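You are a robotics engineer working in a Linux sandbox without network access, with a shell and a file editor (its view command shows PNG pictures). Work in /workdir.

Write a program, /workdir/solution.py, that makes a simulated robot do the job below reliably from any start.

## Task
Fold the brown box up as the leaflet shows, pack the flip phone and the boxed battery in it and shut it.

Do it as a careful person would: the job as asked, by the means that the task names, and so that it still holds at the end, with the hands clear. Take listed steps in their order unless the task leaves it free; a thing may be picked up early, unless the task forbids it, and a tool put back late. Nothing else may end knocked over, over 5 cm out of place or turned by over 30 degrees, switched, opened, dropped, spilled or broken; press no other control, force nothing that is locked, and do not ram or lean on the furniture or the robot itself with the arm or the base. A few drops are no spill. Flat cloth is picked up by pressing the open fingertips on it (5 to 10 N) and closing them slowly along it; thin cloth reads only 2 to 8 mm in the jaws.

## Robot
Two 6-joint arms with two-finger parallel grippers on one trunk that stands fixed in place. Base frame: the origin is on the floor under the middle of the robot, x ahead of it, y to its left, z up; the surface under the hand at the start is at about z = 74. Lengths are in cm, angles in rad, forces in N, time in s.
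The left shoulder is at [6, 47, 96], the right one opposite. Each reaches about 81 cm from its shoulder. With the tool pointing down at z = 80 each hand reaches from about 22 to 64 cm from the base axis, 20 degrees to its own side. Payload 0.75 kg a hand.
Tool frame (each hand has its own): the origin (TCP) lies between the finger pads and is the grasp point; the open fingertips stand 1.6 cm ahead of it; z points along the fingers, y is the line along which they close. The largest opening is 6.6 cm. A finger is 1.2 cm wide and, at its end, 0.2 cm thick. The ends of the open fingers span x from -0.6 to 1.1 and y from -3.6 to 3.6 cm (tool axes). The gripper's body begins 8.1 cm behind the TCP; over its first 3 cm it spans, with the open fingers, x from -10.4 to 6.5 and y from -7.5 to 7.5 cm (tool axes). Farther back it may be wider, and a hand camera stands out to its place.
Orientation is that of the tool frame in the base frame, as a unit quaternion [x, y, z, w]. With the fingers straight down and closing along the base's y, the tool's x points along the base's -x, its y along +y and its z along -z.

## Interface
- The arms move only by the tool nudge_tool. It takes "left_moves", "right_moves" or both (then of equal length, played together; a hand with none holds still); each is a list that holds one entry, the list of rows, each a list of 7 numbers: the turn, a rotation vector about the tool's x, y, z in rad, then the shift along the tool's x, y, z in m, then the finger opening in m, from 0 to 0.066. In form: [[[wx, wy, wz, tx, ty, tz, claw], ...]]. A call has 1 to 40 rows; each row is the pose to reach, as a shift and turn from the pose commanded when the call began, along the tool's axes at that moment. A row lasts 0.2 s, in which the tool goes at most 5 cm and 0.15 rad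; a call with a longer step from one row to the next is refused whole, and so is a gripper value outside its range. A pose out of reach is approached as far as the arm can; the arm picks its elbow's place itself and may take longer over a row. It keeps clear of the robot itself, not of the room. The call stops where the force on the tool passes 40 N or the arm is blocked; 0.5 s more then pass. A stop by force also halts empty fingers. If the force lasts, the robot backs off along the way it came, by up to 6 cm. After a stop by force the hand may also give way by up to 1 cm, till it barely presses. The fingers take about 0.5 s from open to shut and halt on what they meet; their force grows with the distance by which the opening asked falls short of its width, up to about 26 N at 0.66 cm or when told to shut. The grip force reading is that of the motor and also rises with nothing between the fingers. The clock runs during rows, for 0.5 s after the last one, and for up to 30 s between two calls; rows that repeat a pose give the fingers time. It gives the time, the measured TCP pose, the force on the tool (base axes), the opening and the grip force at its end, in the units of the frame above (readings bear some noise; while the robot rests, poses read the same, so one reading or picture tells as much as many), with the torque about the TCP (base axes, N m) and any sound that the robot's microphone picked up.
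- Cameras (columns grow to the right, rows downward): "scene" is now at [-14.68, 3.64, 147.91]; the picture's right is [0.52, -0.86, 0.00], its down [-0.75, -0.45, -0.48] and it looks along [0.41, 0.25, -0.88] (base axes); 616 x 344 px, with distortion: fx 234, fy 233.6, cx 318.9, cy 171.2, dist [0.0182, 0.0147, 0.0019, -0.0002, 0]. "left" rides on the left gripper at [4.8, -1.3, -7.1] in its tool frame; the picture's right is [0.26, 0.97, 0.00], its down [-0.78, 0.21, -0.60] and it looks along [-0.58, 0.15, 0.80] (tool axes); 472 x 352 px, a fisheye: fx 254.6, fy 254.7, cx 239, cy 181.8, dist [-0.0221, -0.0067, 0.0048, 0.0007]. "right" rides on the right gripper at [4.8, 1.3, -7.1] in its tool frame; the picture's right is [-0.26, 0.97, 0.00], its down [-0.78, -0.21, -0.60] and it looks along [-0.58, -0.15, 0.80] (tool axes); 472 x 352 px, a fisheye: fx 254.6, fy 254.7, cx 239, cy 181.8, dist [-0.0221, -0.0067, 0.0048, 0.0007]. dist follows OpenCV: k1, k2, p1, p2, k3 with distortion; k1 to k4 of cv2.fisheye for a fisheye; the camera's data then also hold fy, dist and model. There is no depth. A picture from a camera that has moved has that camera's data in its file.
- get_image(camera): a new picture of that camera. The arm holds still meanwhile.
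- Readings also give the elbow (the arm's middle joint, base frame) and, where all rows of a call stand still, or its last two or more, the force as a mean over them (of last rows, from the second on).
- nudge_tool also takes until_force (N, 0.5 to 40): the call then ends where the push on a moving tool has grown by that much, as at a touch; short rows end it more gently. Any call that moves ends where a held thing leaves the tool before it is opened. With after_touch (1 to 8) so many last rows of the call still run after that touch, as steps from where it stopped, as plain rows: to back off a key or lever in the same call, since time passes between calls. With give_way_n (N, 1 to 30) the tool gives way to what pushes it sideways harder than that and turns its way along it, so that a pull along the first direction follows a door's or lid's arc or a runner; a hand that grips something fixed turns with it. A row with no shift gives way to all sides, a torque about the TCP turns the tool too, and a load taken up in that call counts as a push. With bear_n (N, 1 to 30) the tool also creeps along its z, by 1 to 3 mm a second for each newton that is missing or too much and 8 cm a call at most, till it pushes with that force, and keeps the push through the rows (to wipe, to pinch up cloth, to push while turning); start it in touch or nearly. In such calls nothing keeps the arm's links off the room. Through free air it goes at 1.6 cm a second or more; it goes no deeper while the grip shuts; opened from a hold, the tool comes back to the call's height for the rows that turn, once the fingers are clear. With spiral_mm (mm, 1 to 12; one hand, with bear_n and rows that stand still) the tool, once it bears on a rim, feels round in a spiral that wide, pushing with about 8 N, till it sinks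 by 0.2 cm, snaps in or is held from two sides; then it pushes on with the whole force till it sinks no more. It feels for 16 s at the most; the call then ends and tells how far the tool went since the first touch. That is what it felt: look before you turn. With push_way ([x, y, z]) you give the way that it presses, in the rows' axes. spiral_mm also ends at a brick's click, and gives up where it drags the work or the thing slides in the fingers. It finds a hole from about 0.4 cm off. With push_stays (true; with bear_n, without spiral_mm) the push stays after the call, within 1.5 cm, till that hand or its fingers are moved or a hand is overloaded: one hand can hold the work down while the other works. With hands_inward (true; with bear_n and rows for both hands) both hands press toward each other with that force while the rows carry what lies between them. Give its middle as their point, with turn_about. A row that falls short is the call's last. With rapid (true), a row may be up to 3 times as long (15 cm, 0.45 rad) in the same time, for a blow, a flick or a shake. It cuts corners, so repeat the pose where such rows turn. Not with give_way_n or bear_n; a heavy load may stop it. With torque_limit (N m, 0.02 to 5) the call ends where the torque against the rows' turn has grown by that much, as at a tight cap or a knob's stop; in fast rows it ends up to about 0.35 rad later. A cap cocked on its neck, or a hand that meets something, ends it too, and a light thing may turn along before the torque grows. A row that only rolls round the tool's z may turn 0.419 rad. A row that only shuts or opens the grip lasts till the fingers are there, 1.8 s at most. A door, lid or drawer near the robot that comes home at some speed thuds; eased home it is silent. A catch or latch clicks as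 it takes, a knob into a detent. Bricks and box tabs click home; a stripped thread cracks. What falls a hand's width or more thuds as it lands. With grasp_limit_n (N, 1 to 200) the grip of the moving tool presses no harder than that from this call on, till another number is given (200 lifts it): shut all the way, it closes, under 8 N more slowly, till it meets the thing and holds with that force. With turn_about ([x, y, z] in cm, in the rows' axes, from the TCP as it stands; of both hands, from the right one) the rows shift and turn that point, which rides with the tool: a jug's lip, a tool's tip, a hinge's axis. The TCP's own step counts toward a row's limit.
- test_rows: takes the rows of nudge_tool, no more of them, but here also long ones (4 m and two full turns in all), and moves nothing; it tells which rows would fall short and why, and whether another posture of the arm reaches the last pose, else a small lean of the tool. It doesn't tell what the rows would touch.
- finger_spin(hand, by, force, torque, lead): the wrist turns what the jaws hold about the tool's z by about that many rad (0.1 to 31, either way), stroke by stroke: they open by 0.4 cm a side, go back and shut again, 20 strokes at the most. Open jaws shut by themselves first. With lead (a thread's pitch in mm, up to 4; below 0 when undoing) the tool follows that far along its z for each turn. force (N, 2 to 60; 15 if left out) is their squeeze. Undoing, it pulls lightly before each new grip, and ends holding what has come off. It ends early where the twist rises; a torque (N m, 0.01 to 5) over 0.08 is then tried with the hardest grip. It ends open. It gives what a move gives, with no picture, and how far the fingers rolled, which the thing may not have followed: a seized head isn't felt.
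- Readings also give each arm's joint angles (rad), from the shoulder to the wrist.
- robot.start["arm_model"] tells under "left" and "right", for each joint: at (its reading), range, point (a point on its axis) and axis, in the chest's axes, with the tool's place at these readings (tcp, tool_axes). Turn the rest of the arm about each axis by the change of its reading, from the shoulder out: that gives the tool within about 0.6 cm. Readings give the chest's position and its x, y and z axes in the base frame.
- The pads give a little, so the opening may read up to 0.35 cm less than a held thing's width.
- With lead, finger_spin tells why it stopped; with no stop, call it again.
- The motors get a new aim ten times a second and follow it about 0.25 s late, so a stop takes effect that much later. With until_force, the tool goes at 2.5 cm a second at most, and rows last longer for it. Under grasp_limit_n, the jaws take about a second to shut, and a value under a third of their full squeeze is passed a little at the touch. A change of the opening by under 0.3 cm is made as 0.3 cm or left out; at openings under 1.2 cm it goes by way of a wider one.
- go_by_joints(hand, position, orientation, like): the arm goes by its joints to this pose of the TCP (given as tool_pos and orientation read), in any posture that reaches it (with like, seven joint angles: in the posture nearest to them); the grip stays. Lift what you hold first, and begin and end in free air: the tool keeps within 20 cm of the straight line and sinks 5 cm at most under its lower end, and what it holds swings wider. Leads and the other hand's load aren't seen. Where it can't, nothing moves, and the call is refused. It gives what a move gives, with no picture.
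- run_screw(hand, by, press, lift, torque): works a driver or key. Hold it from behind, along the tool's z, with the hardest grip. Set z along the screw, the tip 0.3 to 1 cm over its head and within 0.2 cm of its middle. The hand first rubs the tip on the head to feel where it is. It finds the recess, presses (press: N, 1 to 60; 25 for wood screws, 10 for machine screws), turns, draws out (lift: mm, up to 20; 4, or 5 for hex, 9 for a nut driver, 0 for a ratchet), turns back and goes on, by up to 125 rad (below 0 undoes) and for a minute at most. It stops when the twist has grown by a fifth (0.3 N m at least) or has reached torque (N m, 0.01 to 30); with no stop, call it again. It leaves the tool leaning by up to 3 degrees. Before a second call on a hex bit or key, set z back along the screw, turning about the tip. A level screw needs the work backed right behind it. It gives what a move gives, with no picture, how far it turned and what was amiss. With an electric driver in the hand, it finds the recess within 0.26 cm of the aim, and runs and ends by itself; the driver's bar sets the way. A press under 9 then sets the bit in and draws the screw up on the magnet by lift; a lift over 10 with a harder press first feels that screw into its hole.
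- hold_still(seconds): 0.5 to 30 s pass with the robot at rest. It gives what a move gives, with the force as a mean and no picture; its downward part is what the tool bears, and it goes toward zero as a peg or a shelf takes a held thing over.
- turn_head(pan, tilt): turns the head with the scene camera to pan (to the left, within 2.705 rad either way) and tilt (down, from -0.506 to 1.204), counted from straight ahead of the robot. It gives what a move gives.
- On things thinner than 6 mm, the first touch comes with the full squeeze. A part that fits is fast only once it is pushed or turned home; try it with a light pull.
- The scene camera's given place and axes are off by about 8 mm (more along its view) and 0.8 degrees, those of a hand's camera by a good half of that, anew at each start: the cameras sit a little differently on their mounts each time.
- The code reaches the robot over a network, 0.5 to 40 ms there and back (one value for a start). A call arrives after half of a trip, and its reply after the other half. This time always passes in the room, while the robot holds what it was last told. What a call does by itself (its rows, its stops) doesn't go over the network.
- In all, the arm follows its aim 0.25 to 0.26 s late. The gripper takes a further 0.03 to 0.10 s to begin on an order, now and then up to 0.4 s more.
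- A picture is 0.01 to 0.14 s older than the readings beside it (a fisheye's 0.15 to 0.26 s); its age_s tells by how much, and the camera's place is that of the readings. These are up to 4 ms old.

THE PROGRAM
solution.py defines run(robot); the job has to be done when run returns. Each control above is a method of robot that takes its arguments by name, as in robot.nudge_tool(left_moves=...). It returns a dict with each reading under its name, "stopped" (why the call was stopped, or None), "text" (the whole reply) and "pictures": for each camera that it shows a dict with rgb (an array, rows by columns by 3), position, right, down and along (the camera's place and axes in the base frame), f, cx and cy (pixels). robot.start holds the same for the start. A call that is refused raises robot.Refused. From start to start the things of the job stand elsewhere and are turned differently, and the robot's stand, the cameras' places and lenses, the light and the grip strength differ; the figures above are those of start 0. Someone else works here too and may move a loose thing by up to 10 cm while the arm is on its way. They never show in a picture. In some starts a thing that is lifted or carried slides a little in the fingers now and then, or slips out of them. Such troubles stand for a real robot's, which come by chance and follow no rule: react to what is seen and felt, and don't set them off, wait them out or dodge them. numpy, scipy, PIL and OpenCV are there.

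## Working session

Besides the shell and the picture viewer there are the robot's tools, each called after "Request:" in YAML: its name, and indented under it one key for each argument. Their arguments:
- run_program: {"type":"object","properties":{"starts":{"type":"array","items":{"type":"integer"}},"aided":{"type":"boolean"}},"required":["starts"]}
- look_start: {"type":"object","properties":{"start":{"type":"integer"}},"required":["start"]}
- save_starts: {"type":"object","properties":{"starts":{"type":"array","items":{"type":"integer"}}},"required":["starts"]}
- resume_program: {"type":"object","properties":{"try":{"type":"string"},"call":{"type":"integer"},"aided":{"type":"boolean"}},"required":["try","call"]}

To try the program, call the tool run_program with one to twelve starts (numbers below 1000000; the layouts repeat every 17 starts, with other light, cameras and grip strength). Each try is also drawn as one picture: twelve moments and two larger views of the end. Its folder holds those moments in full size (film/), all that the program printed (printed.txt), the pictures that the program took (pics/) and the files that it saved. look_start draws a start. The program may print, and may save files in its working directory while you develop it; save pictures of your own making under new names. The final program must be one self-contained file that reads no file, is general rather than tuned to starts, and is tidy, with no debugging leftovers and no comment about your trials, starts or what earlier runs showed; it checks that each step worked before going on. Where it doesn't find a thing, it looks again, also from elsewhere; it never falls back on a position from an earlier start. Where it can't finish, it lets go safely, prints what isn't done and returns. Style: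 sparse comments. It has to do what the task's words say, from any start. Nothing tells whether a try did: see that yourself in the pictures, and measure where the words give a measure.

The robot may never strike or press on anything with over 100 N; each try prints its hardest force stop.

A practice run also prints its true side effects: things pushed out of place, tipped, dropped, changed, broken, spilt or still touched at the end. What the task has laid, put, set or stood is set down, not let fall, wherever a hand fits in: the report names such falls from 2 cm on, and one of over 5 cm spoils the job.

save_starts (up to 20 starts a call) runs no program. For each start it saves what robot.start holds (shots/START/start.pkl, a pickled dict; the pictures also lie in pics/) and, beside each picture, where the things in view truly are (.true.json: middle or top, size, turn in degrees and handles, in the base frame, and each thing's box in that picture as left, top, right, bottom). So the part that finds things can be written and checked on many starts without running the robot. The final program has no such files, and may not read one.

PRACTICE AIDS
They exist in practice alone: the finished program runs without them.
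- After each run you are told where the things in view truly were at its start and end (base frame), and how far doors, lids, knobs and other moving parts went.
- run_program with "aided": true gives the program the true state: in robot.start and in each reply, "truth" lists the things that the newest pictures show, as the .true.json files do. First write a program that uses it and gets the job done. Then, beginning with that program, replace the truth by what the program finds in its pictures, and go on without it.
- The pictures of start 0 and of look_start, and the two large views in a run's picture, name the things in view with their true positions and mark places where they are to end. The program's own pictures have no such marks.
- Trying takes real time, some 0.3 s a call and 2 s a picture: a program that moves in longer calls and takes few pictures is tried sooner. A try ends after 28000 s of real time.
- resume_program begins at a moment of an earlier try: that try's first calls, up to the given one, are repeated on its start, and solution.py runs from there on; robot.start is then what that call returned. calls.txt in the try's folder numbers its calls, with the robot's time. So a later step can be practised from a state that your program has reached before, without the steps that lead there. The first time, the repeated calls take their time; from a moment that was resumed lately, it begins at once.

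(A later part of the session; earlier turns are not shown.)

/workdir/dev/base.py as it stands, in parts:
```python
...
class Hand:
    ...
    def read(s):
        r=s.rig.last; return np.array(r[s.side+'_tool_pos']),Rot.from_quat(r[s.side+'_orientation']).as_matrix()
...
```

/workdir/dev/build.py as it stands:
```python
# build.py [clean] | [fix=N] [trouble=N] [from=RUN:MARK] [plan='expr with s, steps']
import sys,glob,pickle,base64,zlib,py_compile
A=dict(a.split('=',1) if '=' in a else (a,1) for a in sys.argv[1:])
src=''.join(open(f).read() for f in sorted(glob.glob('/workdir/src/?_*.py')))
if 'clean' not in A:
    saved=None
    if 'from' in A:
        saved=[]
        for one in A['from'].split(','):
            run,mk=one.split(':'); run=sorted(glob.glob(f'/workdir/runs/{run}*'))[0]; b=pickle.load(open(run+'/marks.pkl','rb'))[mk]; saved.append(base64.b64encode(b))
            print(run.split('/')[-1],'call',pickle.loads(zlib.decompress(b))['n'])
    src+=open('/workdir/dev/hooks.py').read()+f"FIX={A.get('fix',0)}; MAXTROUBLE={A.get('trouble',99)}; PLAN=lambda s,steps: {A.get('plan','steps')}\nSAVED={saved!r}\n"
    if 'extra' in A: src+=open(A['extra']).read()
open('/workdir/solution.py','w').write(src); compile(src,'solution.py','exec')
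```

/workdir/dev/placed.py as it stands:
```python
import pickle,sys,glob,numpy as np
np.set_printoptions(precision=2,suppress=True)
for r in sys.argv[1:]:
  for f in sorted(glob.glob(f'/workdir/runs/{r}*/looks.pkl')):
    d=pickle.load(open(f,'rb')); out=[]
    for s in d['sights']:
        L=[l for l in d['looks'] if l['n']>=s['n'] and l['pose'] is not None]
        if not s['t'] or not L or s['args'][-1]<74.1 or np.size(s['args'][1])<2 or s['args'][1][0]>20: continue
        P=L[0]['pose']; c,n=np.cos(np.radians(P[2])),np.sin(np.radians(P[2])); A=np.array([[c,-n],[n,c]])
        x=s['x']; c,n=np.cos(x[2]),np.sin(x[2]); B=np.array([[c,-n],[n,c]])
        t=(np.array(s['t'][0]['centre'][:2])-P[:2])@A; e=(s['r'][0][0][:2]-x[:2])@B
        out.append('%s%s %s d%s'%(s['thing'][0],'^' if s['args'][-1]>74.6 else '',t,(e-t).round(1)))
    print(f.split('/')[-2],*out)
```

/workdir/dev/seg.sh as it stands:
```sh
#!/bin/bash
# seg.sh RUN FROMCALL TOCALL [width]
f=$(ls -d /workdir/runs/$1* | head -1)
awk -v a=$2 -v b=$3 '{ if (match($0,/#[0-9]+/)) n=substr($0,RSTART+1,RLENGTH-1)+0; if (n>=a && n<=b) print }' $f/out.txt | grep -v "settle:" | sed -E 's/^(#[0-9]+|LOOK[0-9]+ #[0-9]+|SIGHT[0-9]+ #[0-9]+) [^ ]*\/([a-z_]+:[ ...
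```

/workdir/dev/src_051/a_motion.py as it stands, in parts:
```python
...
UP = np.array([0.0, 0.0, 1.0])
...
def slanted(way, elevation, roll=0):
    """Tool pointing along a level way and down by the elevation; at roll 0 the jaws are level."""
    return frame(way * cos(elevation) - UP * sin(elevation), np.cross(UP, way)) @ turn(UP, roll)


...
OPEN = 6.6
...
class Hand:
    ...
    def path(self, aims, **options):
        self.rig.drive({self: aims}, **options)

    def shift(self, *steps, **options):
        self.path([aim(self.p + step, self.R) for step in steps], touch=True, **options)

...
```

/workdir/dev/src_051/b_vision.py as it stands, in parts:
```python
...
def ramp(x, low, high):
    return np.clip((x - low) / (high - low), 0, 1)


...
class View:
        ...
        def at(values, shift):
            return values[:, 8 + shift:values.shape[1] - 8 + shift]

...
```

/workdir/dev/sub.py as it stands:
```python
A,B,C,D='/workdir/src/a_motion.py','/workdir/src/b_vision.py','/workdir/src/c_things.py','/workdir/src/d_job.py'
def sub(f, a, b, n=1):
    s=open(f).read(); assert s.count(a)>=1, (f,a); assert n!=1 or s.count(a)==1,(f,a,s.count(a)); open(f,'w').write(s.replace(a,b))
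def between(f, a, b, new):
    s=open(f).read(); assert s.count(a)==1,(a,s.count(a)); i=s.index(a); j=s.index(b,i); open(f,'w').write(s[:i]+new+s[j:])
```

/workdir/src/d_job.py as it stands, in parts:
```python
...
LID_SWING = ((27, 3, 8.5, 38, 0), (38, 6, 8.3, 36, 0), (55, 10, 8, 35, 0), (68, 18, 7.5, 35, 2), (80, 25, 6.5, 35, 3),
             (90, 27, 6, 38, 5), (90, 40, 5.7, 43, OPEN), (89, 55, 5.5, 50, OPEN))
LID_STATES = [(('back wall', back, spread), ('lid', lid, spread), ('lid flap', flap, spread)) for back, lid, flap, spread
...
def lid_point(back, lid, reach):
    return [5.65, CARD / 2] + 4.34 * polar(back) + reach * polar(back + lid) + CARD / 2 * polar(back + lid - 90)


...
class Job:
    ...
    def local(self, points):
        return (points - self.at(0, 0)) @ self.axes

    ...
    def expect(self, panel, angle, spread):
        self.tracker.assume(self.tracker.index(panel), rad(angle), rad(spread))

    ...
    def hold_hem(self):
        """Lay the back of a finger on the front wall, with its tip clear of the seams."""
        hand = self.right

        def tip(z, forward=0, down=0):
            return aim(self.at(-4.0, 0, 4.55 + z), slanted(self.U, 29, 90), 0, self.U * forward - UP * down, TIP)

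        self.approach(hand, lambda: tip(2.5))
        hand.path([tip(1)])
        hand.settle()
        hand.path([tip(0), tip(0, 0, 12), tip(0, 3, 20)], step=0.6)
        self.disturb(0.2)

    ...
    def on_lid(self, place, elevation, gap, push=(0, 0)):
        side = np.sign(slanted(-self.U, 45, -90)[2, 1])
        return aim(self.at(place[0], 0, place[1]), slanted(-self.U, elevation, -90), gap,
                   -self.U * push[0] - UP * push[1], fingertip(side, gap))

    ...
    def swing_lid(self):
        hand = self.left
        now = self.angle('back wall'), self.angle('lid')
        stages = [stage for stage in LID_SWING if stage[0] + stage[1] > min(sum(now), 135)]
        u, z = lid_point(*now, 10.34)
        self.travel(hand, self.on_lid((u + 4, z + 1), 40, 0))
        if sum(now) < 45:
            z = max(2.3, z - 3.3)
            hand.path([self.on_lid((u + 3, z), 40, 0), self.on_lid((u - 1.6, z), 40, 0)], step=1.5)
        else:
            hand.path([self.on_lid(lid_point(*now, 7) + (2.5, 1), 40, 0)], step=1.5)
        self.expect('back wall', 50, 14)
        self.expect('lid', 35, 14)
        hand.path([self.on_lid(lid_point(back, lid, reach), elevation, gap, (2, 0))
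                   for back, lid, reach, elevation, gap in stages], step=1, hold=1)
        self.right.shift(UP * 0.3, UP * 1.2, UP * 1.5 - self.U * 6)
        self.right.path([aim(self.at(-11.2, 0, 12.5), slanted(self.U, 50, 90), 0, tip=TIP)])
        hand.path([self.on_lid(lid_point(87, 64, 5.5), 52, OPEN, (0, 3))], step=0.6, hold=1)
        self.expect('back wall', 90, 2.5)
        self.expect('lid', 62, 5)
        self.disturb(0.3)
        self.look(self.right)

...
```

```bash
cd /workdir && bash dev/seg.sh 052_start21 528 900 135 | grep -vE "travel:|MARK|carry_box|take:|SIGHT.*find|set_down" | sed -E 's/ok \[.*\] dpose \[[^]]*\]//' | head -120; python3 dev/placed.py 052
```

```text
LOOK0 #531 approach:1028 
#532 hold_hem:1654 r [-3.7 -0.3 6.2] e [0.3 -0.3 0.6] g0.00 F [-3 -4 4] 
#535 hold_hem:1656 r [-4.1 -0 4.4] e [-0.1 -0 -0.1] g0.00 F [1 -0 25] wt=95 iw=84 TILT2
LOOK1 #538 approach:1028  wt=95(-3.9) iw=84(+4.7)
#539 bend:1190 l [17.7 -0 1 ] e [-0.1 -0 -0.2] g6.59 F [1 -2 2] TILT1
#542 bend:1192 l [17.9 0.2 0.1] e [0.1 0.2 -0.2] g6.59 F [-4 -1 16] l=2 TILT1
#543 bend:1194 l [17.9 0.1 0.1] e [0.2 0.1 -0.2] g5.60 F [-2 16 19] TILT1
#544 bend:1202 l [18.2 0.1 0 ] e [0 0.1 -0.2] g5.38 F [-3 17 17] lf=5
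#545 bend:1204 l [16.7 0.1 -0.2] e [-1.4 0.1 -0.5] g3.90 F [-1 3 17] l=0
#546 bend:1221 l [17.3 -0.1 6.5] e [0.1 -0.1 -0 ] g6.56 F [7 -5 -2] 
LOOK2 #548 bend:1224  wt=95(-3.8) iw=84(+4.7) lf=4(+0.9)
#549 bend:1190 l [18 -0.2 1.7] e [0.3 -0.2 0.2] g6.56 F [0 -1 3] 
#552 bend:1192 l [18.1 -0.1 0.2] e [0.3 -0.1 -0.1] g6.59 F [5 -3 16] 
#553 bend:1194 l [18.1 -0.1 0.2] e [0.4 -0.1 -0.1] g5.66 F [0 16 20] lf=2
#554 bend:1202 l [18.4 -0.1 0.1] e [0 -0.1 -0.2] g5.63 F [0 18 18] lf=6
#555 bend:1204 l [19.5 -0.2 -0.1] e [1.1 -0.2 -0.4] g3.68 F [0 11 20] lf=38 box[39.5 2.6 73 ]
#556 bend:1221 l [20.2 0.1 6.3] e [0.2 0.1 -0.2] g6.59 F [2 -1 -3] lf=16
LOOK3 #558 bend:1224  iw=85(+3.5) lf=16(+1.9)
LOOK4 #561 approach:1028  iw=85(+3.5)
#562 bend:1190 l [17.5 0 2.2] e [-0.2 0 -0 ] g6.59 F [-0 -1 3] 
#565 bend:1192 l [17.7 0 0.3] e [0.1 0 -0 ] g6.59 F [-4 -0 18] 
#566 bend:1194 l [17.7 0.1 0.3] e [0 0.1 -0 ] g5.92 F [-3 -0 21] 
#567 bend:1202 l [17.7 0.1 0.2] e [-0 0.1 -0.1] g5.89 F [-11 4 19] lf=19
#568 bend:1204 l [18 -0.2 -0 ] e [0.2 -0.2 -0.3] g3.39 F [1 6 16] lf=93
#569 bend:1221 l [18.7 -0.2 6.3] e [0.3 -0.2 -0.2] g6.59 F [4 -3 -3] lf=45
LOOK5 #571 bend:1224  wt=94(-2.5) iw=85(+3.8) lf=45(+0.4)
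#572 bend:1190 l [17.1 -0.3 3.8] e [0.3 -0.3 0.1] g6.59 F [-6 4 2] 
#574 bend:1192 l [16.8 -0.1 0.3] e [-0 -0.1 0 ] g6.59 F [1 -2 16] 
#575 bend:1194 l [16.6 -0.1 0.3] e [-0.2 -0.1 0 ] g5.41 F [-2 -2 16] lf=53
#576 bend:1214 l [16.8 -0.1 0.1] e [-0.1 -0.1 -0.2] g2.53 F [-2 10 20] lf=130
#577 bend:1217 l [16.9 -0.1 0.1] e [-0 -0.1 -0.1] g2.78 F [-3 10 20] lf=124
#579 bend:1221 l [16.9 -0 6.7] e [-0.2 -0 0.2] g6.59 F [2 -2 -3] lf=70
LOOK6 #581 bend:1224  wt=94(-2.6) iw=85(+3.9) lf=70(-0.0)
LOOK7 #586 approach:1028  wt=94(-2.8) iw=84(+4.1)
SIGHT1 #600 sight:1515 boxed battery [55.4 -15.5 74 ] 250 0.89 err [0.54 -0.72 0 ] -2
SIGHT2 #602 sight:1515 boxed battery [55.3 -15.5 74 ] 250 0.90 err [0.45 -0.72 0 ] -2
#609 carry:1564 r [0.1 -4.7 5.5] e [-0.1 -0.2 0 ] g4.10 F [-9 -11 1] 
SIGHT3 #612 check_grip:1573 boxed battery [41.6 2.7 79.3] 270 0.86 err [0.59 -0.45 -0.09] 0
LOOK9 #614 pack:1622  wt=94(-2.8) iw=84(+4.1)
#615 pack:1625 r [0.2 -4.4 4.7] e [-0.1 0.1 -0.5] g4.10 F [11 14 -3] 
#616 pack:1625 r [0.3 -4.6 1.3] e [0.1 -0.1 0.3] g4.10 F [2 1 3] 
SIGHT4 #623 sight:1515 boxed battery [42.2 3.1 74.3] 270 0.87 err [0.57 -0.54 -0.02] 1
LOOK10 #625 pack:1632  lbe=89(+1.1) rbe=91(-0.5) wt=94(-2.8) iw=84(+4.1)
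SIGHT6 #630 sight:1515 flip phone [40.3 41.8 74 ] 178 0.87 err [1.09 -0.55 0 ] -1
SIGHT7 #632 sight:1515 flip phone [40.3 41.9 74 ] 178 0.88 err [1.09 -0.42 0 ] -1
#638 carry:1564 l [1 2.8 5.6] e [0.7 -0.5 0.1] g5.02 F [-6 11 1] 
SIGHT8 #641 check_grip:1573 flip phone [34.4 2.9 79.5] 180 0.88 err [0.74 -0.38 -0.17] 0
LOOK11 #643 pack:1622  wt=94(-2.8) iw=84(+4.1)
#644 pack:1625 l [0.1 3.3 5.4] e [-0.2 0 0 ] g5.02 F [-1 2 1] 
#645 pack:1625 l [0.2 3.4 0.9] e [-0.1 0.1 -0.1] g5.02 F [-0 -2 2] 
SIGHT9 #652 sight:1515 flip phone [35.5 2.8 74.3] 180 0.88 err [0.71 -0.42 -0.02] 0
LOOK12 #654 pack:1632  lbe=89(+0.1) rbe=91(+0.1) wt=94(-2.9) iw=85(+3.9)
LOOK13 #659 approach:1028  wt=94(-2.9) iw=85(+3.9)
#660 hold_hem:1654 r [-3.8 0.2 5.5] e [0.2 0.2 -0 ] g0.00 F [-4 -3 3] 
#663 hold_hem:1656 r [-4.4 0 4.4] e [-0.4 0 -0.1] g0.00 F [4 2 28] TILT3
LOOK14 #667 approach:1028  wt=95(-3.7) iw=84(+4.8)
#668 lift_lid:1671 l [16.1 -8.1 6.1] e [0.1 -0.1 -0 ] g2.98 F [1 -1 2] TILT1
#669 lift_lid:1673 l [16 -8 2.7] e [-0 0.1 -0.1] g2.98 F [0 0 3] box[36.8 2.7 90 ] TILT1
#670 lift_lid:1674 l [16.1 -7.9 2.7] e [0 0.1 -0.2] g0.19 F [-1 1 2] rlW=104 TILT1
#671 lift_lid:1676 l [9.7 -8.6 10.3] e [1.6 -0.5 -0.3] g0.35 F [-10 18 2] bw=56 rlW=100 l=-3 box[36.9 2.5 88 ]
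#673 lift_lid:1678 l [13.6 -7.8 7.2] e [0.1 0.2 -0.3] g3.04 F [7 -8 -3] bw=25 rlW=102 l=-0
#674 lift_lid:1679 l [13.5 -7.9 13.3] e [-0.1 0.1 -0.1] g3.04 F [-2 1 -4] 
LOOK15 #676 lift_lid:1682  wt=95(-3.2) iw=84(+4.3) bw=25(-0.9) l=-0(+3.4)
#680 swing_lid:1701 l [17.2 -0.5 3.4] e [-0 -0.5 0.1] g0.00 F [-5 3 2] 
#681 swing_lid:1706 l [0.6 0.1 8.8] e [-0.8 0.1 0.9] g6.59 F [-7 8 8] bw=91 l=49
#682 swing_lid:1708 r [-11.4 -0.4 6.6] e [-0.2 0 -0.2] g0.00 F [5 4 -5] lbe=91
#683 swing_lid:1709 r [-11.2 0.1 12.4] e [-0 0.1 -0.1] g0.00 F [-1 0 -5] 
#684 swing_lid:1710 l [0.3 0.2 8.5] e [-0.8 0.2 1.2] g6.46 F [-8 6 16] l=52
LOOK16 #686 swing_lid:1714  wt=94(-2.8) iw=85(+3.9) l=52(+1.3)
TROUBLE #686 forced []
#687 withdraw:1779 l [4 -0.1 7.8] e [-0.1 -0.1 0.1] g6.59 F [-3 4 -2] box[37 2.3 89 ]
#688 withdraw:1780 l [4 -0.1 7.8] e [-0.1 -0.2 0.1] g6.59 F [-2 4 -3] 
#689 withdraw:1781 l [6.7 0.1 15.7] e [0.2 0.1 -0.2] g6.59 F [-2 -0 -5] bw=50 l=26 box[36.8 0 89 ]
LOOK17 #696 recover:1806  wt=94(-2.8) iw=85(+3.9)
LOOK18 #700 approach:1028  wt=94(-2.8) iw=85(+3.9)
#701 hold_hem:1654 r [-3.9 -0.5 5.9] e [0.1 -0.5 0.3] g0.00 F [-4 -3 4] 
#704 hold_hem:1656 r [-4.3 0.2 4.4] e [-0.3 0.2 -0.2] g0.00 F [4 2 27] TILT3
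#707 swing_lid:1703 l [12.6 0 11.3] e [0 0 0] g0.00 F [-5 4 3] TILT2
#708 swing_lid:1706 l [0.5 0.3 8.3] e [-0.8 0.3 0.5] g6.59 F [-5 7 5] bw=91 l=52 box[36.6 -0.1 89 ]
#709 swing_lid:1708 r [-11.4 0.2 6.5] e [0 0.4 -0.3] g0.00 F [5 4 -6] 
#710 swing_lid:1709 r [-11 0.4 12.2] e [0.2 0.4 -0.3] g0.00 F [1 -0 -4] 
#711 swing_lid:1710 l [1.1 0 7 ] e [-0.1 0 -0.3] g6.59 F [-6 4 5] l=60
LOOK19 #713 swing_lid:1714  wt=94(-2.7) iw=85(+3.8) l=60(+6.9)
#714 tuck_flap:1720 r [-7 0.3 7.9] e [0.1 0.3 0.1] g0.00 F [-4 -5 3] 
#717 tuck_flap:1722 r [-6.2 -0.2 6.6] e [-0.2 -0.2 -0.2] g0.00 F [-5 -5 4] 
#718 tuck_flap:1725 r [-5.1 0.1 6.7] e [-0.3 0.1 -0.6] g0.00 F [-4 -8 0] l=53 lf=103 box[36.6 -1 86 ]
#718 tuck_flap:1725 l [0.8 -0 7.4] e [-0.4 -0 0.2] g6.56 F [-2 7 -0] l=53 lf=103 box[36.6 -1 86 ]
#719 tuck_flap:1725 r [-3.5 0.6 6.5] e [0.6 0.6 -0.2] g0.00 F [-3 -9 3] lf=140 box[35.9 -1.6 85 ]
#719 tuck_flap:1725 l [0.2 0.6 7.4] e [-1 0.6 0.3] g6.53 F [-3 5 -3] lf=140 box[35.9 -1.6 85 ]
#720 tuck_flap:1725 r [-3.9 0.6 5.3] e [0.4 0.6 -0.4] g0.00 F [0 -2 4] bw=88 l=64 lf=134
#720 tuck_flap:1725 l [-0.1 0.6 6.9] e [-1.1 0.6 0.4] g6.53 F [-5 10 3] bw=88 l=64 lf=134
#721 tuck_flap:1725 r [-4.4 0.7 4 ] e [0.3 0.7 -0.4] g0.00 F [2 -3 3] l=73 lf=126
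#721 tuck_flap:1725 l [-0.5 0.6 6.3] e [-1.2 0.6 0.4] g6.18 F [-6 12 5] l=73 lf=126
#722 tuck_flap:1728 r [-8.9 -0.1 7.3] e [-0.2 0.2 -0.4] g0.00 F [6 5 -5] lbe=89 l=88 lf=90
#722 tuck_flap:1728 l [0.6 0.4 4.9] e [0.1 0.4 -0.8] g6.27 F [1 -3 6] lbe=89 l=88 lf=90
#723 press_lid:1740 l [0.6 -0 4.2] e [0.4 -0 -0.4] g6.24 F [-7 9 12] bw=91 l=93 lf=87 box[36.2 -1.5 86 ]
#724 press_lid:1740 l [0.7 -0.1 4.3] e [0.5 -0.1 -0.3] g6.30 F [-1 -1 23] lf=86
#726 press_lid:1742 l [2.2 -0 10 ] e [0.2 -0 -0.6] g6.24 F [6 -8 -3] bw=87
LOOK20 #730 press_lid:1745  wt=94(-2.6) iw=85(+3.7)
#731 withdraw:1779 r [-7.9 -0.7 7.3] e [-0.2 -0 -0.1] g0.00 F [4 5 -2] 
#732 withdraw:1780 r [-8 -0.8 7.3] e [-0.2 -0.1 -0.1] g0.00 F [4 5 -3] 
#733 withdraw:1781 r [-10.4 -0.9 15.2] e [-0.1 -0.1 -0.3] g0.00 F [-0 0 -5] 
END t=1118 {'rfe': 90, 'ls': 90, 'rs': 90, 'lfe': 90, 'lbe': 89, 'rbe': 91, 'fw': 89, 'wt': 94, 'iw': 85, 'llW': 97, 'bw': 87, 'rlW': 1
052_start21 b^ [ 0.28 -4.6 ] d[-0.1  0.2] b [ 0.7 -4.7] d[-0.1 -0.4] f^ [0.4 3.2] d[-0.  -0.1] f [0.3 2.1] d[ 0. -0.]
```

```bash
cd /workdir && python3 - <<'EOF'
exec(open('dev/sub.py').read())
sub(D,"self.at(-4.0, 0, 4.55 + z), slanted(self.U, 29, 90)","self.at(-4.1, 0, 4.4 + z), slanted(self.U, 37, 90)")
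sub(D,"tip(0, 0, 12), tip(0, 3, 20)]","tip(0, 2, 12), tip(0, 6, 18)]")
sub(D,"""        hand.path([self.on_lid(lid_point(back, lid, reach), elevation, gap, (2, 0))
""","""        hand.path([self.on_lid(lid_point(back, lid, reach), elevation, gap, (2 * ramp(lid, 60, 27), 4 * ramp(lid, 25, 45)))
""")
sub(D,"(90, 40, 5.7, 43, OPEN), (89, 55, 5.5, 50, OPEN))","(90, 40, 5.4, 41, OPEN), (89, 55, 5.3, 48, OPEN))")
sub(D,"""        self.expect('lid', 62, 5)
""","""        u, _, z = self.local(hand.at(hand.tip))
        self.expect('lid', np.degrees(np.arctan2(5.6 - u, z - 4.5)) - 1, 3)
""")
sub(D,"self.right.shift(UP * 0.3, UP * 1.2, UP * 1.5 - self.U * 6)","self.right.shift(UP * 0.3, UP * 1.3, UP * 1.8 - self.U * 6)")
EOF
grep -n "def ramp" -A3 src/b_vision.py; python3 dev/build.py fix=0 trouble=6 && cp -r src dev/src_053
```

```text
156:def ramp(x, low, high):
157-    return np.clip((x - low) / (high - low), 0, 1)
158-
159-
```

Request:
run_program:
  starts: [27,28,29,32,33,34]
  aided: true

```text
start 27: the program ran to its end; ended at 578 s after 422 calls; force stops 2, the hardest at 40 N; side effects: none; picture: runs/053_start27/film.png
truly, at the start (base frame, cm): brown box middle [41.9, 18.7, 74.1], turned -104.0 degrees; flip phone middle [53.5, 40.0, 74.9], turned 122.0 degrees; brown box inside top [42.0, 18.6, 74.3], turned -104.0 degrees; boxed battery middle [49.8, -14.1, 74.8], turned 146.0 degrees; brown box right front ear middle [31.3, 9.6, 74.1], turned to -0.0 degrees (shut 90.0, open 0.0); brown box right side middle [39.1, 7.7, 74.1], turned to 0.0 degrees (shut 90.0, open 0.0); brown box right back ear middle [46.7, 5.8, 74.1], turned to 0.0 degrees (shut 90.0, open 0.0); brown box front wall middle [34.3, 20.6, 74.1], turned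 to 0.0 degrees (shut 90.0, open 0.0); brown box wall top middle [31.8, 21.2, 74.1], turned to -0.0 degrees (shut 90.0, open 0.0); brown box inner wall middle [29.5, 21.8, 74.1], turned to -0.0 degrees (shut 90.0, open 0.0); brown box right lid wing middle [54.3, 5.0, 74.2], turned to 0.0 degrees (shut 90.0, open 0.0); brown box left front ear middle [36.8, 31.6, 74.1], turned to -0.0 degrees (shut 90.0, open 0.0); brown box back wall middle [49.4, 16.8, 74.1], turned to 0.0 degrees (shut 90.0, open 0.0); brown box left side middle [44.6, 29.7, 74.1], turned to 0.0 degrees (shut 90.0, open 0.0); brown box left back ear middle [52.1, 27.8, 74.1], turned to 0.0 degrees (shut 90.0, open 0.0); red charging lead middle [34.0, -30.9, 74.2]
truly, at the end (base frame, cm): brown box middle [38.8, 11.2, 74.1], turned -95.0 degrees; flip phone middle [53.5, 40.0, 74.9], turned 122.0 degrees; brown box inside top [38.9, 11.2, 74.3], turned -95.0 degrees; boxed battery middle [50.8, -14.5, 74.8], turned -180.0 degrees; red charging lead middle [34.0, -30.9, 74.2]; red small plug middle [47.1, -27.7, 74.4], turned -90.0 degrees; red large plug middle [47.1, -34.1, 74.4], turned -90.0 degrees; brown box left front ear middle [31.9, 23.2, 74.6], turned to 0.5 degrees (shut 90.0, open 0.0); brown box left side middle [39.9, 22.4, 74.6], turned to 12.2 degrees (shut 90.0, open 0.0); yellow charging lead middle [34.0, -43.7, 74.2]; brown box right front ear middle [29.7, 0.7, 74.2], turned to 0.4 degrees (shut 90.0, open 0.0); brown box right side middle [37.7, -0.1, 74.2], turned to 0.5 degrees (shut 90.0, open 0.0); yellow small plug middle [47.1, -40.5, 74.4], turned -90.0 degrees; brown box left back ear middle [47.6, 21.7, 74.7], turned to 1.2 degrees (shut 90.0, open 0.0); brown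 box right back ear middle [45.4, -0.8, 74.2], turned to 0.3 degrees (shut 90.0, open 0.0); yellow large plug middle [47.1, -46.9, 74.4], turned -90.0 degrees
truly, parts that move: brown box right front ear turns from 90 (shut) to 0 (open) degrees: -0 at the start, -0 to 0.4 on the way, 0.4 at the end; brown box right side turns from 90 (shut) to 0 (open) degrees: 0 at the start, 0 to 0.5 on the way, 0.5 at the end; brown box right back ear turns from 90 (shut) to 0 (open) degrees: 0 at the start, 0 to 0.4 on the way, 0.3 at the end; brown box front wall turns from 90 (shut) to 0 (open) degrees: 0 at the start, 0 to 0.8 on the way, 0.4 at the end; brown box wall top turns from 90 (shut) to 0 (open) degrees: -0 at the start, -0.1 to -0 on the way, -0.1 at the end; brown box inner wall turns from 90 (shut) to 0 (open) degrees: -0 at the start, -0.1 to -0 on the way, -0.1 at the end; brown box right lid wing turns from 90 (shut) to 0 (open) degrees: 0 at the start, 0 to 0 on the way, 0 at the end; brown box left front ear turns from 90 (shut) to 0 (open) degrees: -0 at the start, -0 to 0.5 on the way, 0.5 at the end
Not done: folding the sides, folding the ears, folding the front wall, folding the wings and the flap, packing, shutting the lid (the box does not go to its place).

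start 28: the program ran to its end; ended at 1054 s after 719 calls; force stops 0; side effects: none; picture: runs/053_start28/film.png
truly, at the start (base frame, cm): brown box middle [32.4, 19.1, 74.1], turned -87.0 degrees; flip phone middle [45.8, 41.0, 74.9], turned -152.0 degrees; brown box inside top [32.6, 19.1, 74.3], turned -87.0 degrees; boxed battery middle [39.5, -3.8, 74.8], turned -12.0 degrees; brown box right side middle [33.0, 7.8, 74.1], turned to 0.0 degrees (shut 90.0, open 0.0); brown box right back ear middle [40.8, 8.2, 74.1], turned to 0.0 degrees (shut 90.0, open 0.0); brown box left back ear middle [39.5, 30.8, 74.1], turned to 0.0 degrees (shut 90.0, open 0.0); brown box right front ear middle [25.0, 7.3, 74.1], turned to -0.0 degrees (shut 90.0, open 0.0); brown box left side middle [31.8, 30.4, 74.1], turned to 0.0 degrees (shut 90.0, open 0.0); brown box left lid wing middle [47.2, 30.1, 74.1], turned to 0.0 degrees (shut 90.0, open 0.0); brown box right lid wing middle [48.3, 9.7, 74.1], turned to 0.0 degrees (shut 90.0, open 0.0); brown box left front ear middle [23.8, 29.9, 74.1], turned to -0.0 degrees (shut 90.0, open 0.0); brown box back wall middle [40.2, 19.5, 74.1], turned to -0.0 degrees (shut 90.0, open 0.0); brown box front wall middle [24.6, 18.6, 74.1], turned to -0.0 degrees (shut 90.0, open 0.0); red small plug middle [42.1, -22.7, 74.4], turned -90.0 degrees; brown box wall top middle [22.1, 18.5, 74.1], turned to -0.0 degrees (shut 90.0, open 0.0)
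truly, at the end (base frame, cm): brown box inside top [38.2, 2.4, 74.3], turned 0.0 degrees; red charging lead middle [29.0, -25.9, 74.2]; red small plug middle [42.1, -22.7, 74.4], turned -90.0 degrees; red large plug middle [42.1, -29.1, 74.4], turned -90.0 degrees; yellow small plug middle [42.1, -35.5, 74.4], turned -90.0 degrees; brown box wall top middle [38.2, -3.1, 78.4], turned to 94.2 degrees (shut 90.0, open 0.0); yellow charging lead middle [29.0, -38.7, 74.2]; brown box left front ear middle [31.7, -3.1, 76.3], turned to 89.5 degrees (shut 90.0, open 0.0); brown box front wall middle [38.2, -3.4, 76.3], turned to 89.3 degrees (shut 90.0, open 0.0); brown box inner wall middle [38.2, -2.7, 76.3], turned to 84.9 degrees (shut 90.0, open 0.0); brown box lid flap middle [38.2, -2.3, 76.5], turned to 85.3 degrees (shut 90.0, open 0.0); yellow large plug middle [42.1, -41.9, 74.4], turned -90.0 degrees; brown box lid middle [38.2, 3.0, 78.3], turned to 94.1 degrees (shut 90.0, open 0.0); brown box left side middle [29.0, 2.3, 76.3], turned to 89.8 degrees (shut 90.0, open 0.0); brown box left lid wing middle [29.6, 2.8, 76.8], turned to 94.4 degrees (shut 90.0, open 0.0); brown box right side middle [47.3, 2.3, 76.3], turned to 89.8 degrees (shut 90.0, open 0.0)
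truly, parts that move: brown box right side turns from 90 (shut) to 0 (open) degrees: 0 at the start, 0 to 146.3 on the way, 89.8 at the end; brown box right back ear turns from 90 (shut) to 0 (open) degrees: 0 at the start, -23.5 to 155.1 on the way, 89.3 at the end; brown box left back ear turns from 90 (shut) to 0 (open) degrees: 0 at the start, -48.2 to 154 on the way, 89.3 at the end; brown box right front ear turns from 90 (shut) to 0 (open) degrees: -0 at the start, -23.2 to 157.9 on the way, 89.5 at the end; brown box left side turns from 90 (shut) to 0 (open) degrees: 0 at the start, 0 to 151.5 on the way, 89.8 at the end; brown box left lid wing turns from 90 (shut) to 0 (open) degrees: 0 at the start, 0 to 161.1 on the way, 94.4 at the end; brown box right lid wing turns from 90 (shut) to 0 (open) degrees: 0 at the start, 0 to 161.6 on the way, 94.3 at the end; brown box left front ear turns from 90 (shut) to 0 (open) degrees: -0 at the start, -48.3 to 154.9 on the way, 89.5 at the end

start 29: the program ran to its end; ended at 1145 s after 760 calls; force stops 6, the hardest at 42 N; side effects: none; picture: runs/053_start29/film.png
truly, at the start (base frame, cm): brown box middle [35.8, 17.0, 74.1], turned -102.0 degrees; flip phone middle [50.1, 40.5, 74.9], turned 49.0 degrees; brown box inside top [35.9, 17.0, 74.3], turned -102.0 degrees; boxed battery middle [50.8, -13.0, 74.8], turned 104.0 degrees; brown box left front ear middle [30.2, 29.7, 74.1], turned to -0.0 degrees (shut 90.0, open 0.0); brown box left side middle [38.0, 28.1, 74.1], turned to 0.0 degrees (shut 90.0, open 0.0); brown box left back ear middle [45.6, 26.5, 74.1], turned to 0.0 degrees (shut 90.0, open 0.0); brown box front wall middle [28.1, 18.6, 74.1], turned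 to -0.0 degrees (shut 90.0, open 0.0); brown box wall top middle [25.7, 19.1, 74.1], turned to -0.0 degrees (shut 90.0, open 0.0); brown box inner wall middle [23.3, 19.6, 74.1], turned to -0.0 degrees (shut 90.0, open 0.0); yellow large plug middle [47.1, -46.9, 74.4], turned -90.0 degrees; brown box back wall middle [43.5, 15.5, 74.1], turned to -0.0 degrees (shut 90.0, open 0.0); brown box left lid wing middle [52.9, 24.0, 74.1], turned to 0.0 degrees (shut 90.0, open 0.0); yellow charging lead middle [34.0, -43.7, 74.2]; yellow small plug middle [47.1, -40.5, 74.4], turned -90.0 degrees; brown box lid middle [50.6, 14.0, 74.1], turned to -0.0 degrees (shut 90.0, open 0.0)
truly, at the end (base frame, cm): brown box middle [38.3, 2.4, 74.2], turned -13.0 degrees; flip phone middle [39.3, 42.3, 74.9], turned 0.0 degrees; brown box inside top [38.3, 2.6, 74.3], turned -13.0 degrees; boxed battery middle [50.7, -13.0, 74.8], turned -180.0 degrees; red charging lead middle [34.0, -30.9, 74.2]; brown box wall top middle [37.1, -2.8, 78.4], turned to 91.5 degrees (shut 90.0, open 0.0); red small plug middle [47.1, -27.7, 74.4], turned -90.0 degrees; brown box front wall middle [37.1, -3.2, 76.3], turned to 89.3 degrees (shut 90.0, open 0.0); brown box inner wall middle [37.2, -2.5, 76.3], turned to 87.5 degrees (shut 90.0, open 0.0); brown box right front ear middle [43.4, -4.2, 76.3], turned to 89.5 degrees (shut 90.0, open 0.0); red large plug middle [47.1, -34.1, 74.4], turned -90.0 degrees; brown box lid flap middle [43.1, 23.8, 74.2], turned to 0.6 degrees (shut 90.0, open 0.0); yellow charging lead middle [34.0, -43.7, 74.2]; brown box left lid wing middle [31.7, 19.6, 74.2], turned to 1.1 degrees (shut 90.0, open 0.0); yellow small plug middle [47.1, -40.5, 74.4],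 turned -90.0 degrees; brown box left side middle [29.4, 4.4, 76.3], turned to 90.0 degrees (shut 90.0, open 0.0)
truly, parts that move: brown box left front ear turns from 90 (shut) to 0 (open) degrees: -0 at the start, -58.5 to 155.6 on the way, 89.5 at the end; brown box left side turns from 90 (shut) to 0 (open) degrees: 0 at the start, 0 to 154.4 on the way, 90 at the end; brown box left back ear turns from 90 (shut) to 0 (open) degrees: 0 at the start, -58.4 to 156.1 on the way, 89.6 at the end; brown box front wall turns from 90 (shut) to 0 (open) degrees: -0 at the start, -0.8 to 90.6 on the way, 89.3 at the end; brown box wall top turns from 90 (shut) to 0 (open) degrees: -0 at the start, -0.1 to 98.5 on the way, 91.5 at the end; brown box inner wall turns from 90 (shut) to 0 (open) degrees: -0 at the start, -1.5 to 109.8 on the way, 87.5 at the end; brown box back wall turns from 90 (shut) to 0 (open) degrees: -0 at the start, -0.4 to 0.8 on the way, -0 at the end; brown box left lid wing turns from 90 (shut) to 0 (open) degrees: 0 at the start, 0 to 1.2 on the way, 1.1 at the end
Not done: folding the wings and the flap, packing, shutting the lid (stopped in row 9 (left hand): the force on the tool passed its limit at 40 N (the readings are from after the stop); the commanded pose is now the measured one).

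start 32: the program ran to its end; ended at 1119 s after 736 calls; force stops 1, the hardest at 40 N; side effects: none; picture: runs/053_start32/film.png
truly, at the start (base frame, cm): brown box middle [35.6, 18.3, 74.1], turned -85.0 degrees; flip phone middle [42.5, 40.0, 74.9], turned -86.0 degrees; brown box inside top [35.8, 18.4, 74.3], turned -85.0 degrees; boxed battery middle [30.3, -14.0, 74.8], turned -48.0 degrees; brown box right front ear middle [28.7, 6.4, 74.1], turned to -0.0 degrees (shut 90.0, open 0.0); brown box right side middle [36.7, 7.1, 74.1], turned to 0.0 degrees (shut 90.0, open 0.0); brown box front wall middle [27.8, 17.6, 74.1], turned to -0.0 degrees (shut 90.0, open 0.0); brown box wall top middle [25.4, 17.4, 74.1], turned to -0.0 degrees (shut 90.0, open 0.0); brown box inner wall middle [22.9, 17.2, 74.1], turned to -0.0 degrees (shut 90.0, open 0.0); brown box right back ear middle [44.4, 7.8, 74.1], turned to 0.0 degrees (shut 90.0, open 0.0); brown box back wall middle [43.4, 19.0, 74.1], turned to -0.0 degrees (shut 90.0, open 0.0); brown box right lid wing middle [51.9, 9.5, 74.1], turned to 0.0 degrees (shut 90.0, open 0.0); brown box left front ear middle [26.6, 28.9, 74.1], turned to -0.0 degrees (shut 90.0, open 0.0); brown box left side middle [34.6, 29.6, 74.1], turned to 0.0 degrees (shut 90.0, open 0.0); brown box left back ear middle [42.3, 30.3, 74.1], turned to 0.0 degrees (shut 90.0, open 0.0); brown box lid middle [50.7, 19.7, 74.1], turned to -0.0 degrees (shut 90.0, open 0.0)
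truly, at the end (base frame, cm): brown box middle [37.1, 2.1, 74.1], turned 0.0 degrees; brown box inside top [37.1, 2.2, 74.3], turned 0.0 degrees; red charging lead middle [29.0, -30.9, 74.2]; red small plug middle [42.1, -27.7, 74.4], turned -90.0 degrees; brown box wall top middle [37.1, -3.3, 78.4], turned to 94.1 degrees (shut 90.0, open 0.0); red large plug middle [42.2, -34.1, 74.4], turned -90.0 degrees; brown box left front ear middle [30.7, -3.3, 76.3], turned to 89.5 degrees (shut 90.0, open 0.0); brown box front wall middle [37.1, -3.6, 76.3], turned to 89.3 degrees (shut 90.0, open 0.0); brown box inner wall middle [37.1, -2.9, 76.3], turned to 85.0 degrees (shut 90.0, open 0.0); brown box lid flap middle [37.1, -2.5, 76.5], turned to 85.6 degrees (shut 90.0, open 0.0); yellow small plug middle [42.1, -40.5, 74.4], turned -90.0 degrees; yellow charging lead middle [29.0, -43.7, 74.2]; brown box lid middle [37.1, 2.8, 78.4], turned to 93.9 degrees (shut 90.0, open 0.0); brown box left side middle [28.0, 2.1, 76.3], turned to 89.9 degrees (shut 90.0, open 0.0); brown box left lid wing middle [28.6, 2.6, 76.8], turned to 94.8 degrees (shut 90.0, open 0.0); brown box right side middle [46.3, 2.1, 76.3], turned to 89.8 degrees (shut 90.0, open 0.0)
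truly, parts that move: brown box right front ear turns from 90 (shut) to 0 (open) degrees: -0 at the start, -13 to 156.7 on the way, 89.5 at the end; brown box right side turns from 90 (shut) to 0 (open) degrees: 0 at the start, 0 to 142.5 on the way, 89.8 at the end; brown box front wall turns from 90 (shut) to 0 (open) degrees: -0 at the start, -0.2 to 90.7 on the way, 89.3 at the end; brown box wall top turns from 90 (shut) to 0 (open) degrees: -0 at the start, -0.1 to 98.5 on the way, 94.1 at the end; brown box inner wall turns from 90 (shut) to 0 (open) degrees: -0 at the start, -1.3 to 100.5 on the way, 85 at the end; brown box right back ear turns from 90 (shut) to 0 (open) degrees: 0 at the start, -13.3 to 155.5 on the way, 89.4 at the end; brown box back wall turns from 90 (shut) to 0 (open) degrees: -0 at the start, -0.4 to 90.6 on the way, 87.1 at the end; brown box right lid wing turns from 90 (shut) to 0 (open) degrees: 0 at the start, 0 to 156.4 on the way, 92.3 at the end

start 33: the program ran to its end; ended at 1057 s after 692 calls; force stops 1, the hardest at 40 N; side effects: none; picture: runs/053_start33/film.png
truly, at the start (base frame, cm): brown box middle [35.9, 12.7, 74.1], turned -54.0 degrees; flip phone middle [35.9, 46.1, 74.9], turned 133.0 degrees; brown box inside top [36.0, 12.8, 74.3], turned -54.0 degrees; boxed battery middle [29.8, -9.7, 74.8], turned -44.0 degrees; brown box inner wall middle [25.5, 5.3, 74.1], turned to -0.0 degrees (shut 90.0, open 0.0); brown box right front ear middle [35.9, -1.1, 74.1], turned to -0.0 degrees (shut 90.0, open 0.0); brown box wall top middle [27.5, 6.7, 74.1], turned to -0.0 degrees (shut 90.0, open 0.0); brown box front wall middle [29.5, 8.2, 74.1], turned to -0.0 degrees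 (shut 90.0, open 0.0); brown box right side middle [42.4, 3.5, 74.1], turned to 0.0 degrees (shut 90.0, open 0.0); brown box left front ear middle [22.8, 17.3, 74.1], turned to -0.0 degrees (shut 90.0, open 0.0); brown box left back ear middle [35.6, 26.4, 74.1], turned to 0.0 degrees (shut 90.0, open 0.0); brown box left lid wing middle [42.4, 30.0, 74.1], turned to 0.0 degrees (shut 90.0, open 0.0); brown box left side middle [29.3, 21.9, 74.1], turned to 0.0 degrees (shut 90.0, open 0.0); brown box right back ear middle [48.7, 8.0, 74.1], turned to 0.0 degrees (shut 90.0, open 0.0); brown box back wall middle [42.2, 17.3, 74.1], turned to -0.0 degrees (shut 90.0, open 0.0); brown box lid middle [48.2, 21.5, 74.1], turned to -0.0 degrees (shut 90.0, open 0.0)
truly, at the end (base frame, cm): brown box inside top [37.2, 1.8, 74.3], turned -1.0 degrees; red charging lead middle [34.0, -30.9, 74.2]; brown box wall top middle [37.1, -3.7, 78.4], turned to 94.0 degrees (shut 90.0, open 0.0); red small plug middle [47.1, -27.7, 74.4], turned -90.0 degrees; brown box left front ear middle [30.6, -3.6, 76.3], turned to 89.5 degrees (shut 90.0, open 0.0); brown box front wall middle [37.1, -4.0, 76.3], turned to 89.3 degrees (shut 90.0, open 0.0); brown box inner wall middle [37.1, -3.3, 76.3], turned to 85.1 degrees (shut 90.0, open 0.0); brown box lid flap middle [37.1, -2.8, 76.4], turned to 85.0 degrees (shut 90.0, open 0.0); red large plug middle [47.1, -34.1, 74.4], turned -90.0 degrees; yellow charging lead middle [34.0, -43.7, 74.2]; brown box lid middle [37.2, 2.4, 78.3], turned to 94.5 degrees (shut 90.0, open 0.0); brown box left side middle [28.0, 1.8, 76.3], turned to 89.9 degrees (shut 90.0, open 0.0); brown box left lid wing middle [28.5, 2.3, 76.7], turned to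 91.2 degrees (shut 90.0, open 0.0); yellow small plug middle [47.1, -40.5, 74.4], turned -90.0 degrees; brown box right side middle [46.3, 1.5, 76.3], turned to 89.8 degrees (shut 90.0, open 0.0); brown box left back ear middle [30.5, 7.1, 76.3], turned to 89.3 degrees (shut 90.0, open 0.0)
truly, parts that move: brown box inner wall turns from 90 (shut) to 0 (open) degrees: -0 at the start, -0.3 to 109.4 on the way, 85.1 at the end; brown box right front ear turns from 90 (shut) to 0 (open) degrees: -0 at the start, -27.8 to 157.4 on the way, 89.5 at the end; brown box wall top turns from 90 (shut) to 0 (open) degrees: -0 at the start, -0.1 to 97.8 on the way, 94 at the end; brown box front wall turns from 90 (shut) to 0 (open) degrees: -0 at the start, -0.2 to 90.8 on the way, 89.3 at the end; brown box right side turns from 90 (shut) to 0 (open) degrees: 0 at the start, 0 to 148.3 on the way, 89.8 at the end; brown box left front ear turns from 90 (shut) to 0 (open) degrees: -0 at the start, -49.9 to 157 on the way, 89.5 at the end; brown box left back ear turns from 90 (shut) to 0 (open) degrees: 0 at the start, -49.9 to 153.5 on the way, 89.3 at the end; brown box left lid wing turns from 90 (shut) to 0 (open) degrees: 0 at the start, 0 to 160.9 on the way, 91.2 at the end

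start 34: the program ran to its end; ended at 1132 s after 750 calls; force stops 2, the hardest at 43 N; side effects: none; picture: runs/053_start34/film.png
truly, at the start (base frame, cm): brown box middle [35.6, 15.4, 74.1], turned -108.0 degrees; flip phone middle [43.4, 42.3, 74.9], turned -143.0 degrees; brown box inside top [35.8, 15.4, 74.3], turned -108.0 degrees; boxed battery middle [43.8, -9.8, 74.8], turned 30.0 degrees; brown box right back ear middle [39.5, 2.3, 74.1], turned to 0.0 degrees (shut 90.0, open 0.0); brown box right side middle [32.1, 4.7, 74.1], turned to 0.0 degrees (shut 90.0, open 0.0); brown box right lid wing middle [47.1, 0.9, 74.1], turned to 0.0 degrees (shut 90.0, open 0.0); brown box right front ear middle [24.5, 7.2, 74.1], turned to -0.0 degrees (shut 90.0, open 0.0); brown box left side middle [39.1, 26.2, 74.1], turned to 0.0 degrees (shut 90.0, open 0.0); brown box left back ear middle [46.5, 23.8, 74.1], turned to 0.0 degrees (shut 90.0, open 0.0); brown box back wall middle [43.0, 13.0, 74.1], turned to -0.0 degrees (shut 90.0, open 0.0); brown box left front ear middle [31.4, 28.6, 74.1], turned to -0.0 degrees (shut 90.0, open 0.0); brown box lid middle [50.0, 10.8, 74.1], turned to -0.0 degrees (shut 90.0, open 0.0); red small plug middle [42.1, -22.7, 74.4], turned -90.0 degrees; brown box front wall middle [28.2, 17.8, 74.1], turned to -0.0 degrees (shut 90.0, open 0.0); brown box left lid wing middle [53.4, 20.4, 74.1], turned to 0.0 degrees (shut 90.0, open 0.0)
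truly, at the end (base frame, cm): brown box inside top [37.9, 2.1, 74.3], turned -1.0 degrees; red charging lead middle [29.0, -25.9, 74.2]; red small plug middle [42.1, -22.7, 74.4], turned -90.0 degrees; red large plug middle [42.2, -29.1, 74.4], turned -90.0 degrees; brown box wall top middle [37.8, -3.4, 78.4], turned to 93.9 degrees (shut 90.0, open 0.0); yellow small plug middle [42.1, -35.5, 74.4], turned -90.0 degrees; yellow charging lead middle [29.0, -38.7, 74.2]; brown box left front ear middle [31.4, -3.3, 76.3], turned to 89.5 degrees (shut 90.0, open 0.0); brown box front wall middle [37.8, -3.7, 76.3], turned to 89.3 degrees (shut 90.0, open 0.0); brown box inner wall middle [37.8, -3.0, 76.3], turned to 85.2 degrees (shut 90.0, open 0.0); brown box lid flap middle [37.8, -2.6, 76.4], turned to 85.0 degrees (shut 90.0, open 0.0); yellow large plug middle [42.2, -41.9, 74.4], turned -90.0 degrees; brown box lid middle [37.9, 2.7, 78.3], turned to 94.5 degrees (shut 90.0, open 0.0); brown box left side middle [28.7, 2.1, 76.3], turned to 90.0 degrees (shut 90.0, open 0.0); brown box left lid wing middle [29.3, 2.6, 76.7], turned to 95.1 degrees (shut 90.0, open 0.0); brown box right side middle [47.0, 1.9, 76.3], turned to 89.8 degrees (shut 90.0, open 0.0)
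truly, parts that move: brown box right back ear turns from 90 (shut) to 0 (open) degrees: 0 at the start, -27.8 to 155.8 on the way, 89.3 at the end; brown box right side turns from 90 (shut) to 0 (open) degrees: 0 at the start, 0 to 148.2 on the way, 89.8 at the end; brown box right lid wing turns from 90 (shut) to 0 (open) degrees: 0 at the start, 0 to 170.2 on the way, 99.8 at the end; brown box right front ear turns from 90 (shut) to 0 (open) degrees: -0 at the start, -27.8 to 156.4 on the way, 89.5 at the end; brown box left side turns from 90 (shut) to 0 (open) degrees: 0 at the start, 0 to 152.8 on the way, 90 at the end; brown box left back ear turns from 90 (shut) to 0 (open) degrees: 0 at the start, -52.8 to 154.2 on the way, 89.4 at the end; brown box back wall turns from 90 (shut) to 0 (open) degrees: -0 at the start, -0.8 to 90.6 on the way, 87.2 at the end; brown box left front ear turns from 90 (shut) to 0 (open) degrees: -0 at the start, -52.8 to 155.1 on the way, 89.5 at the end
```

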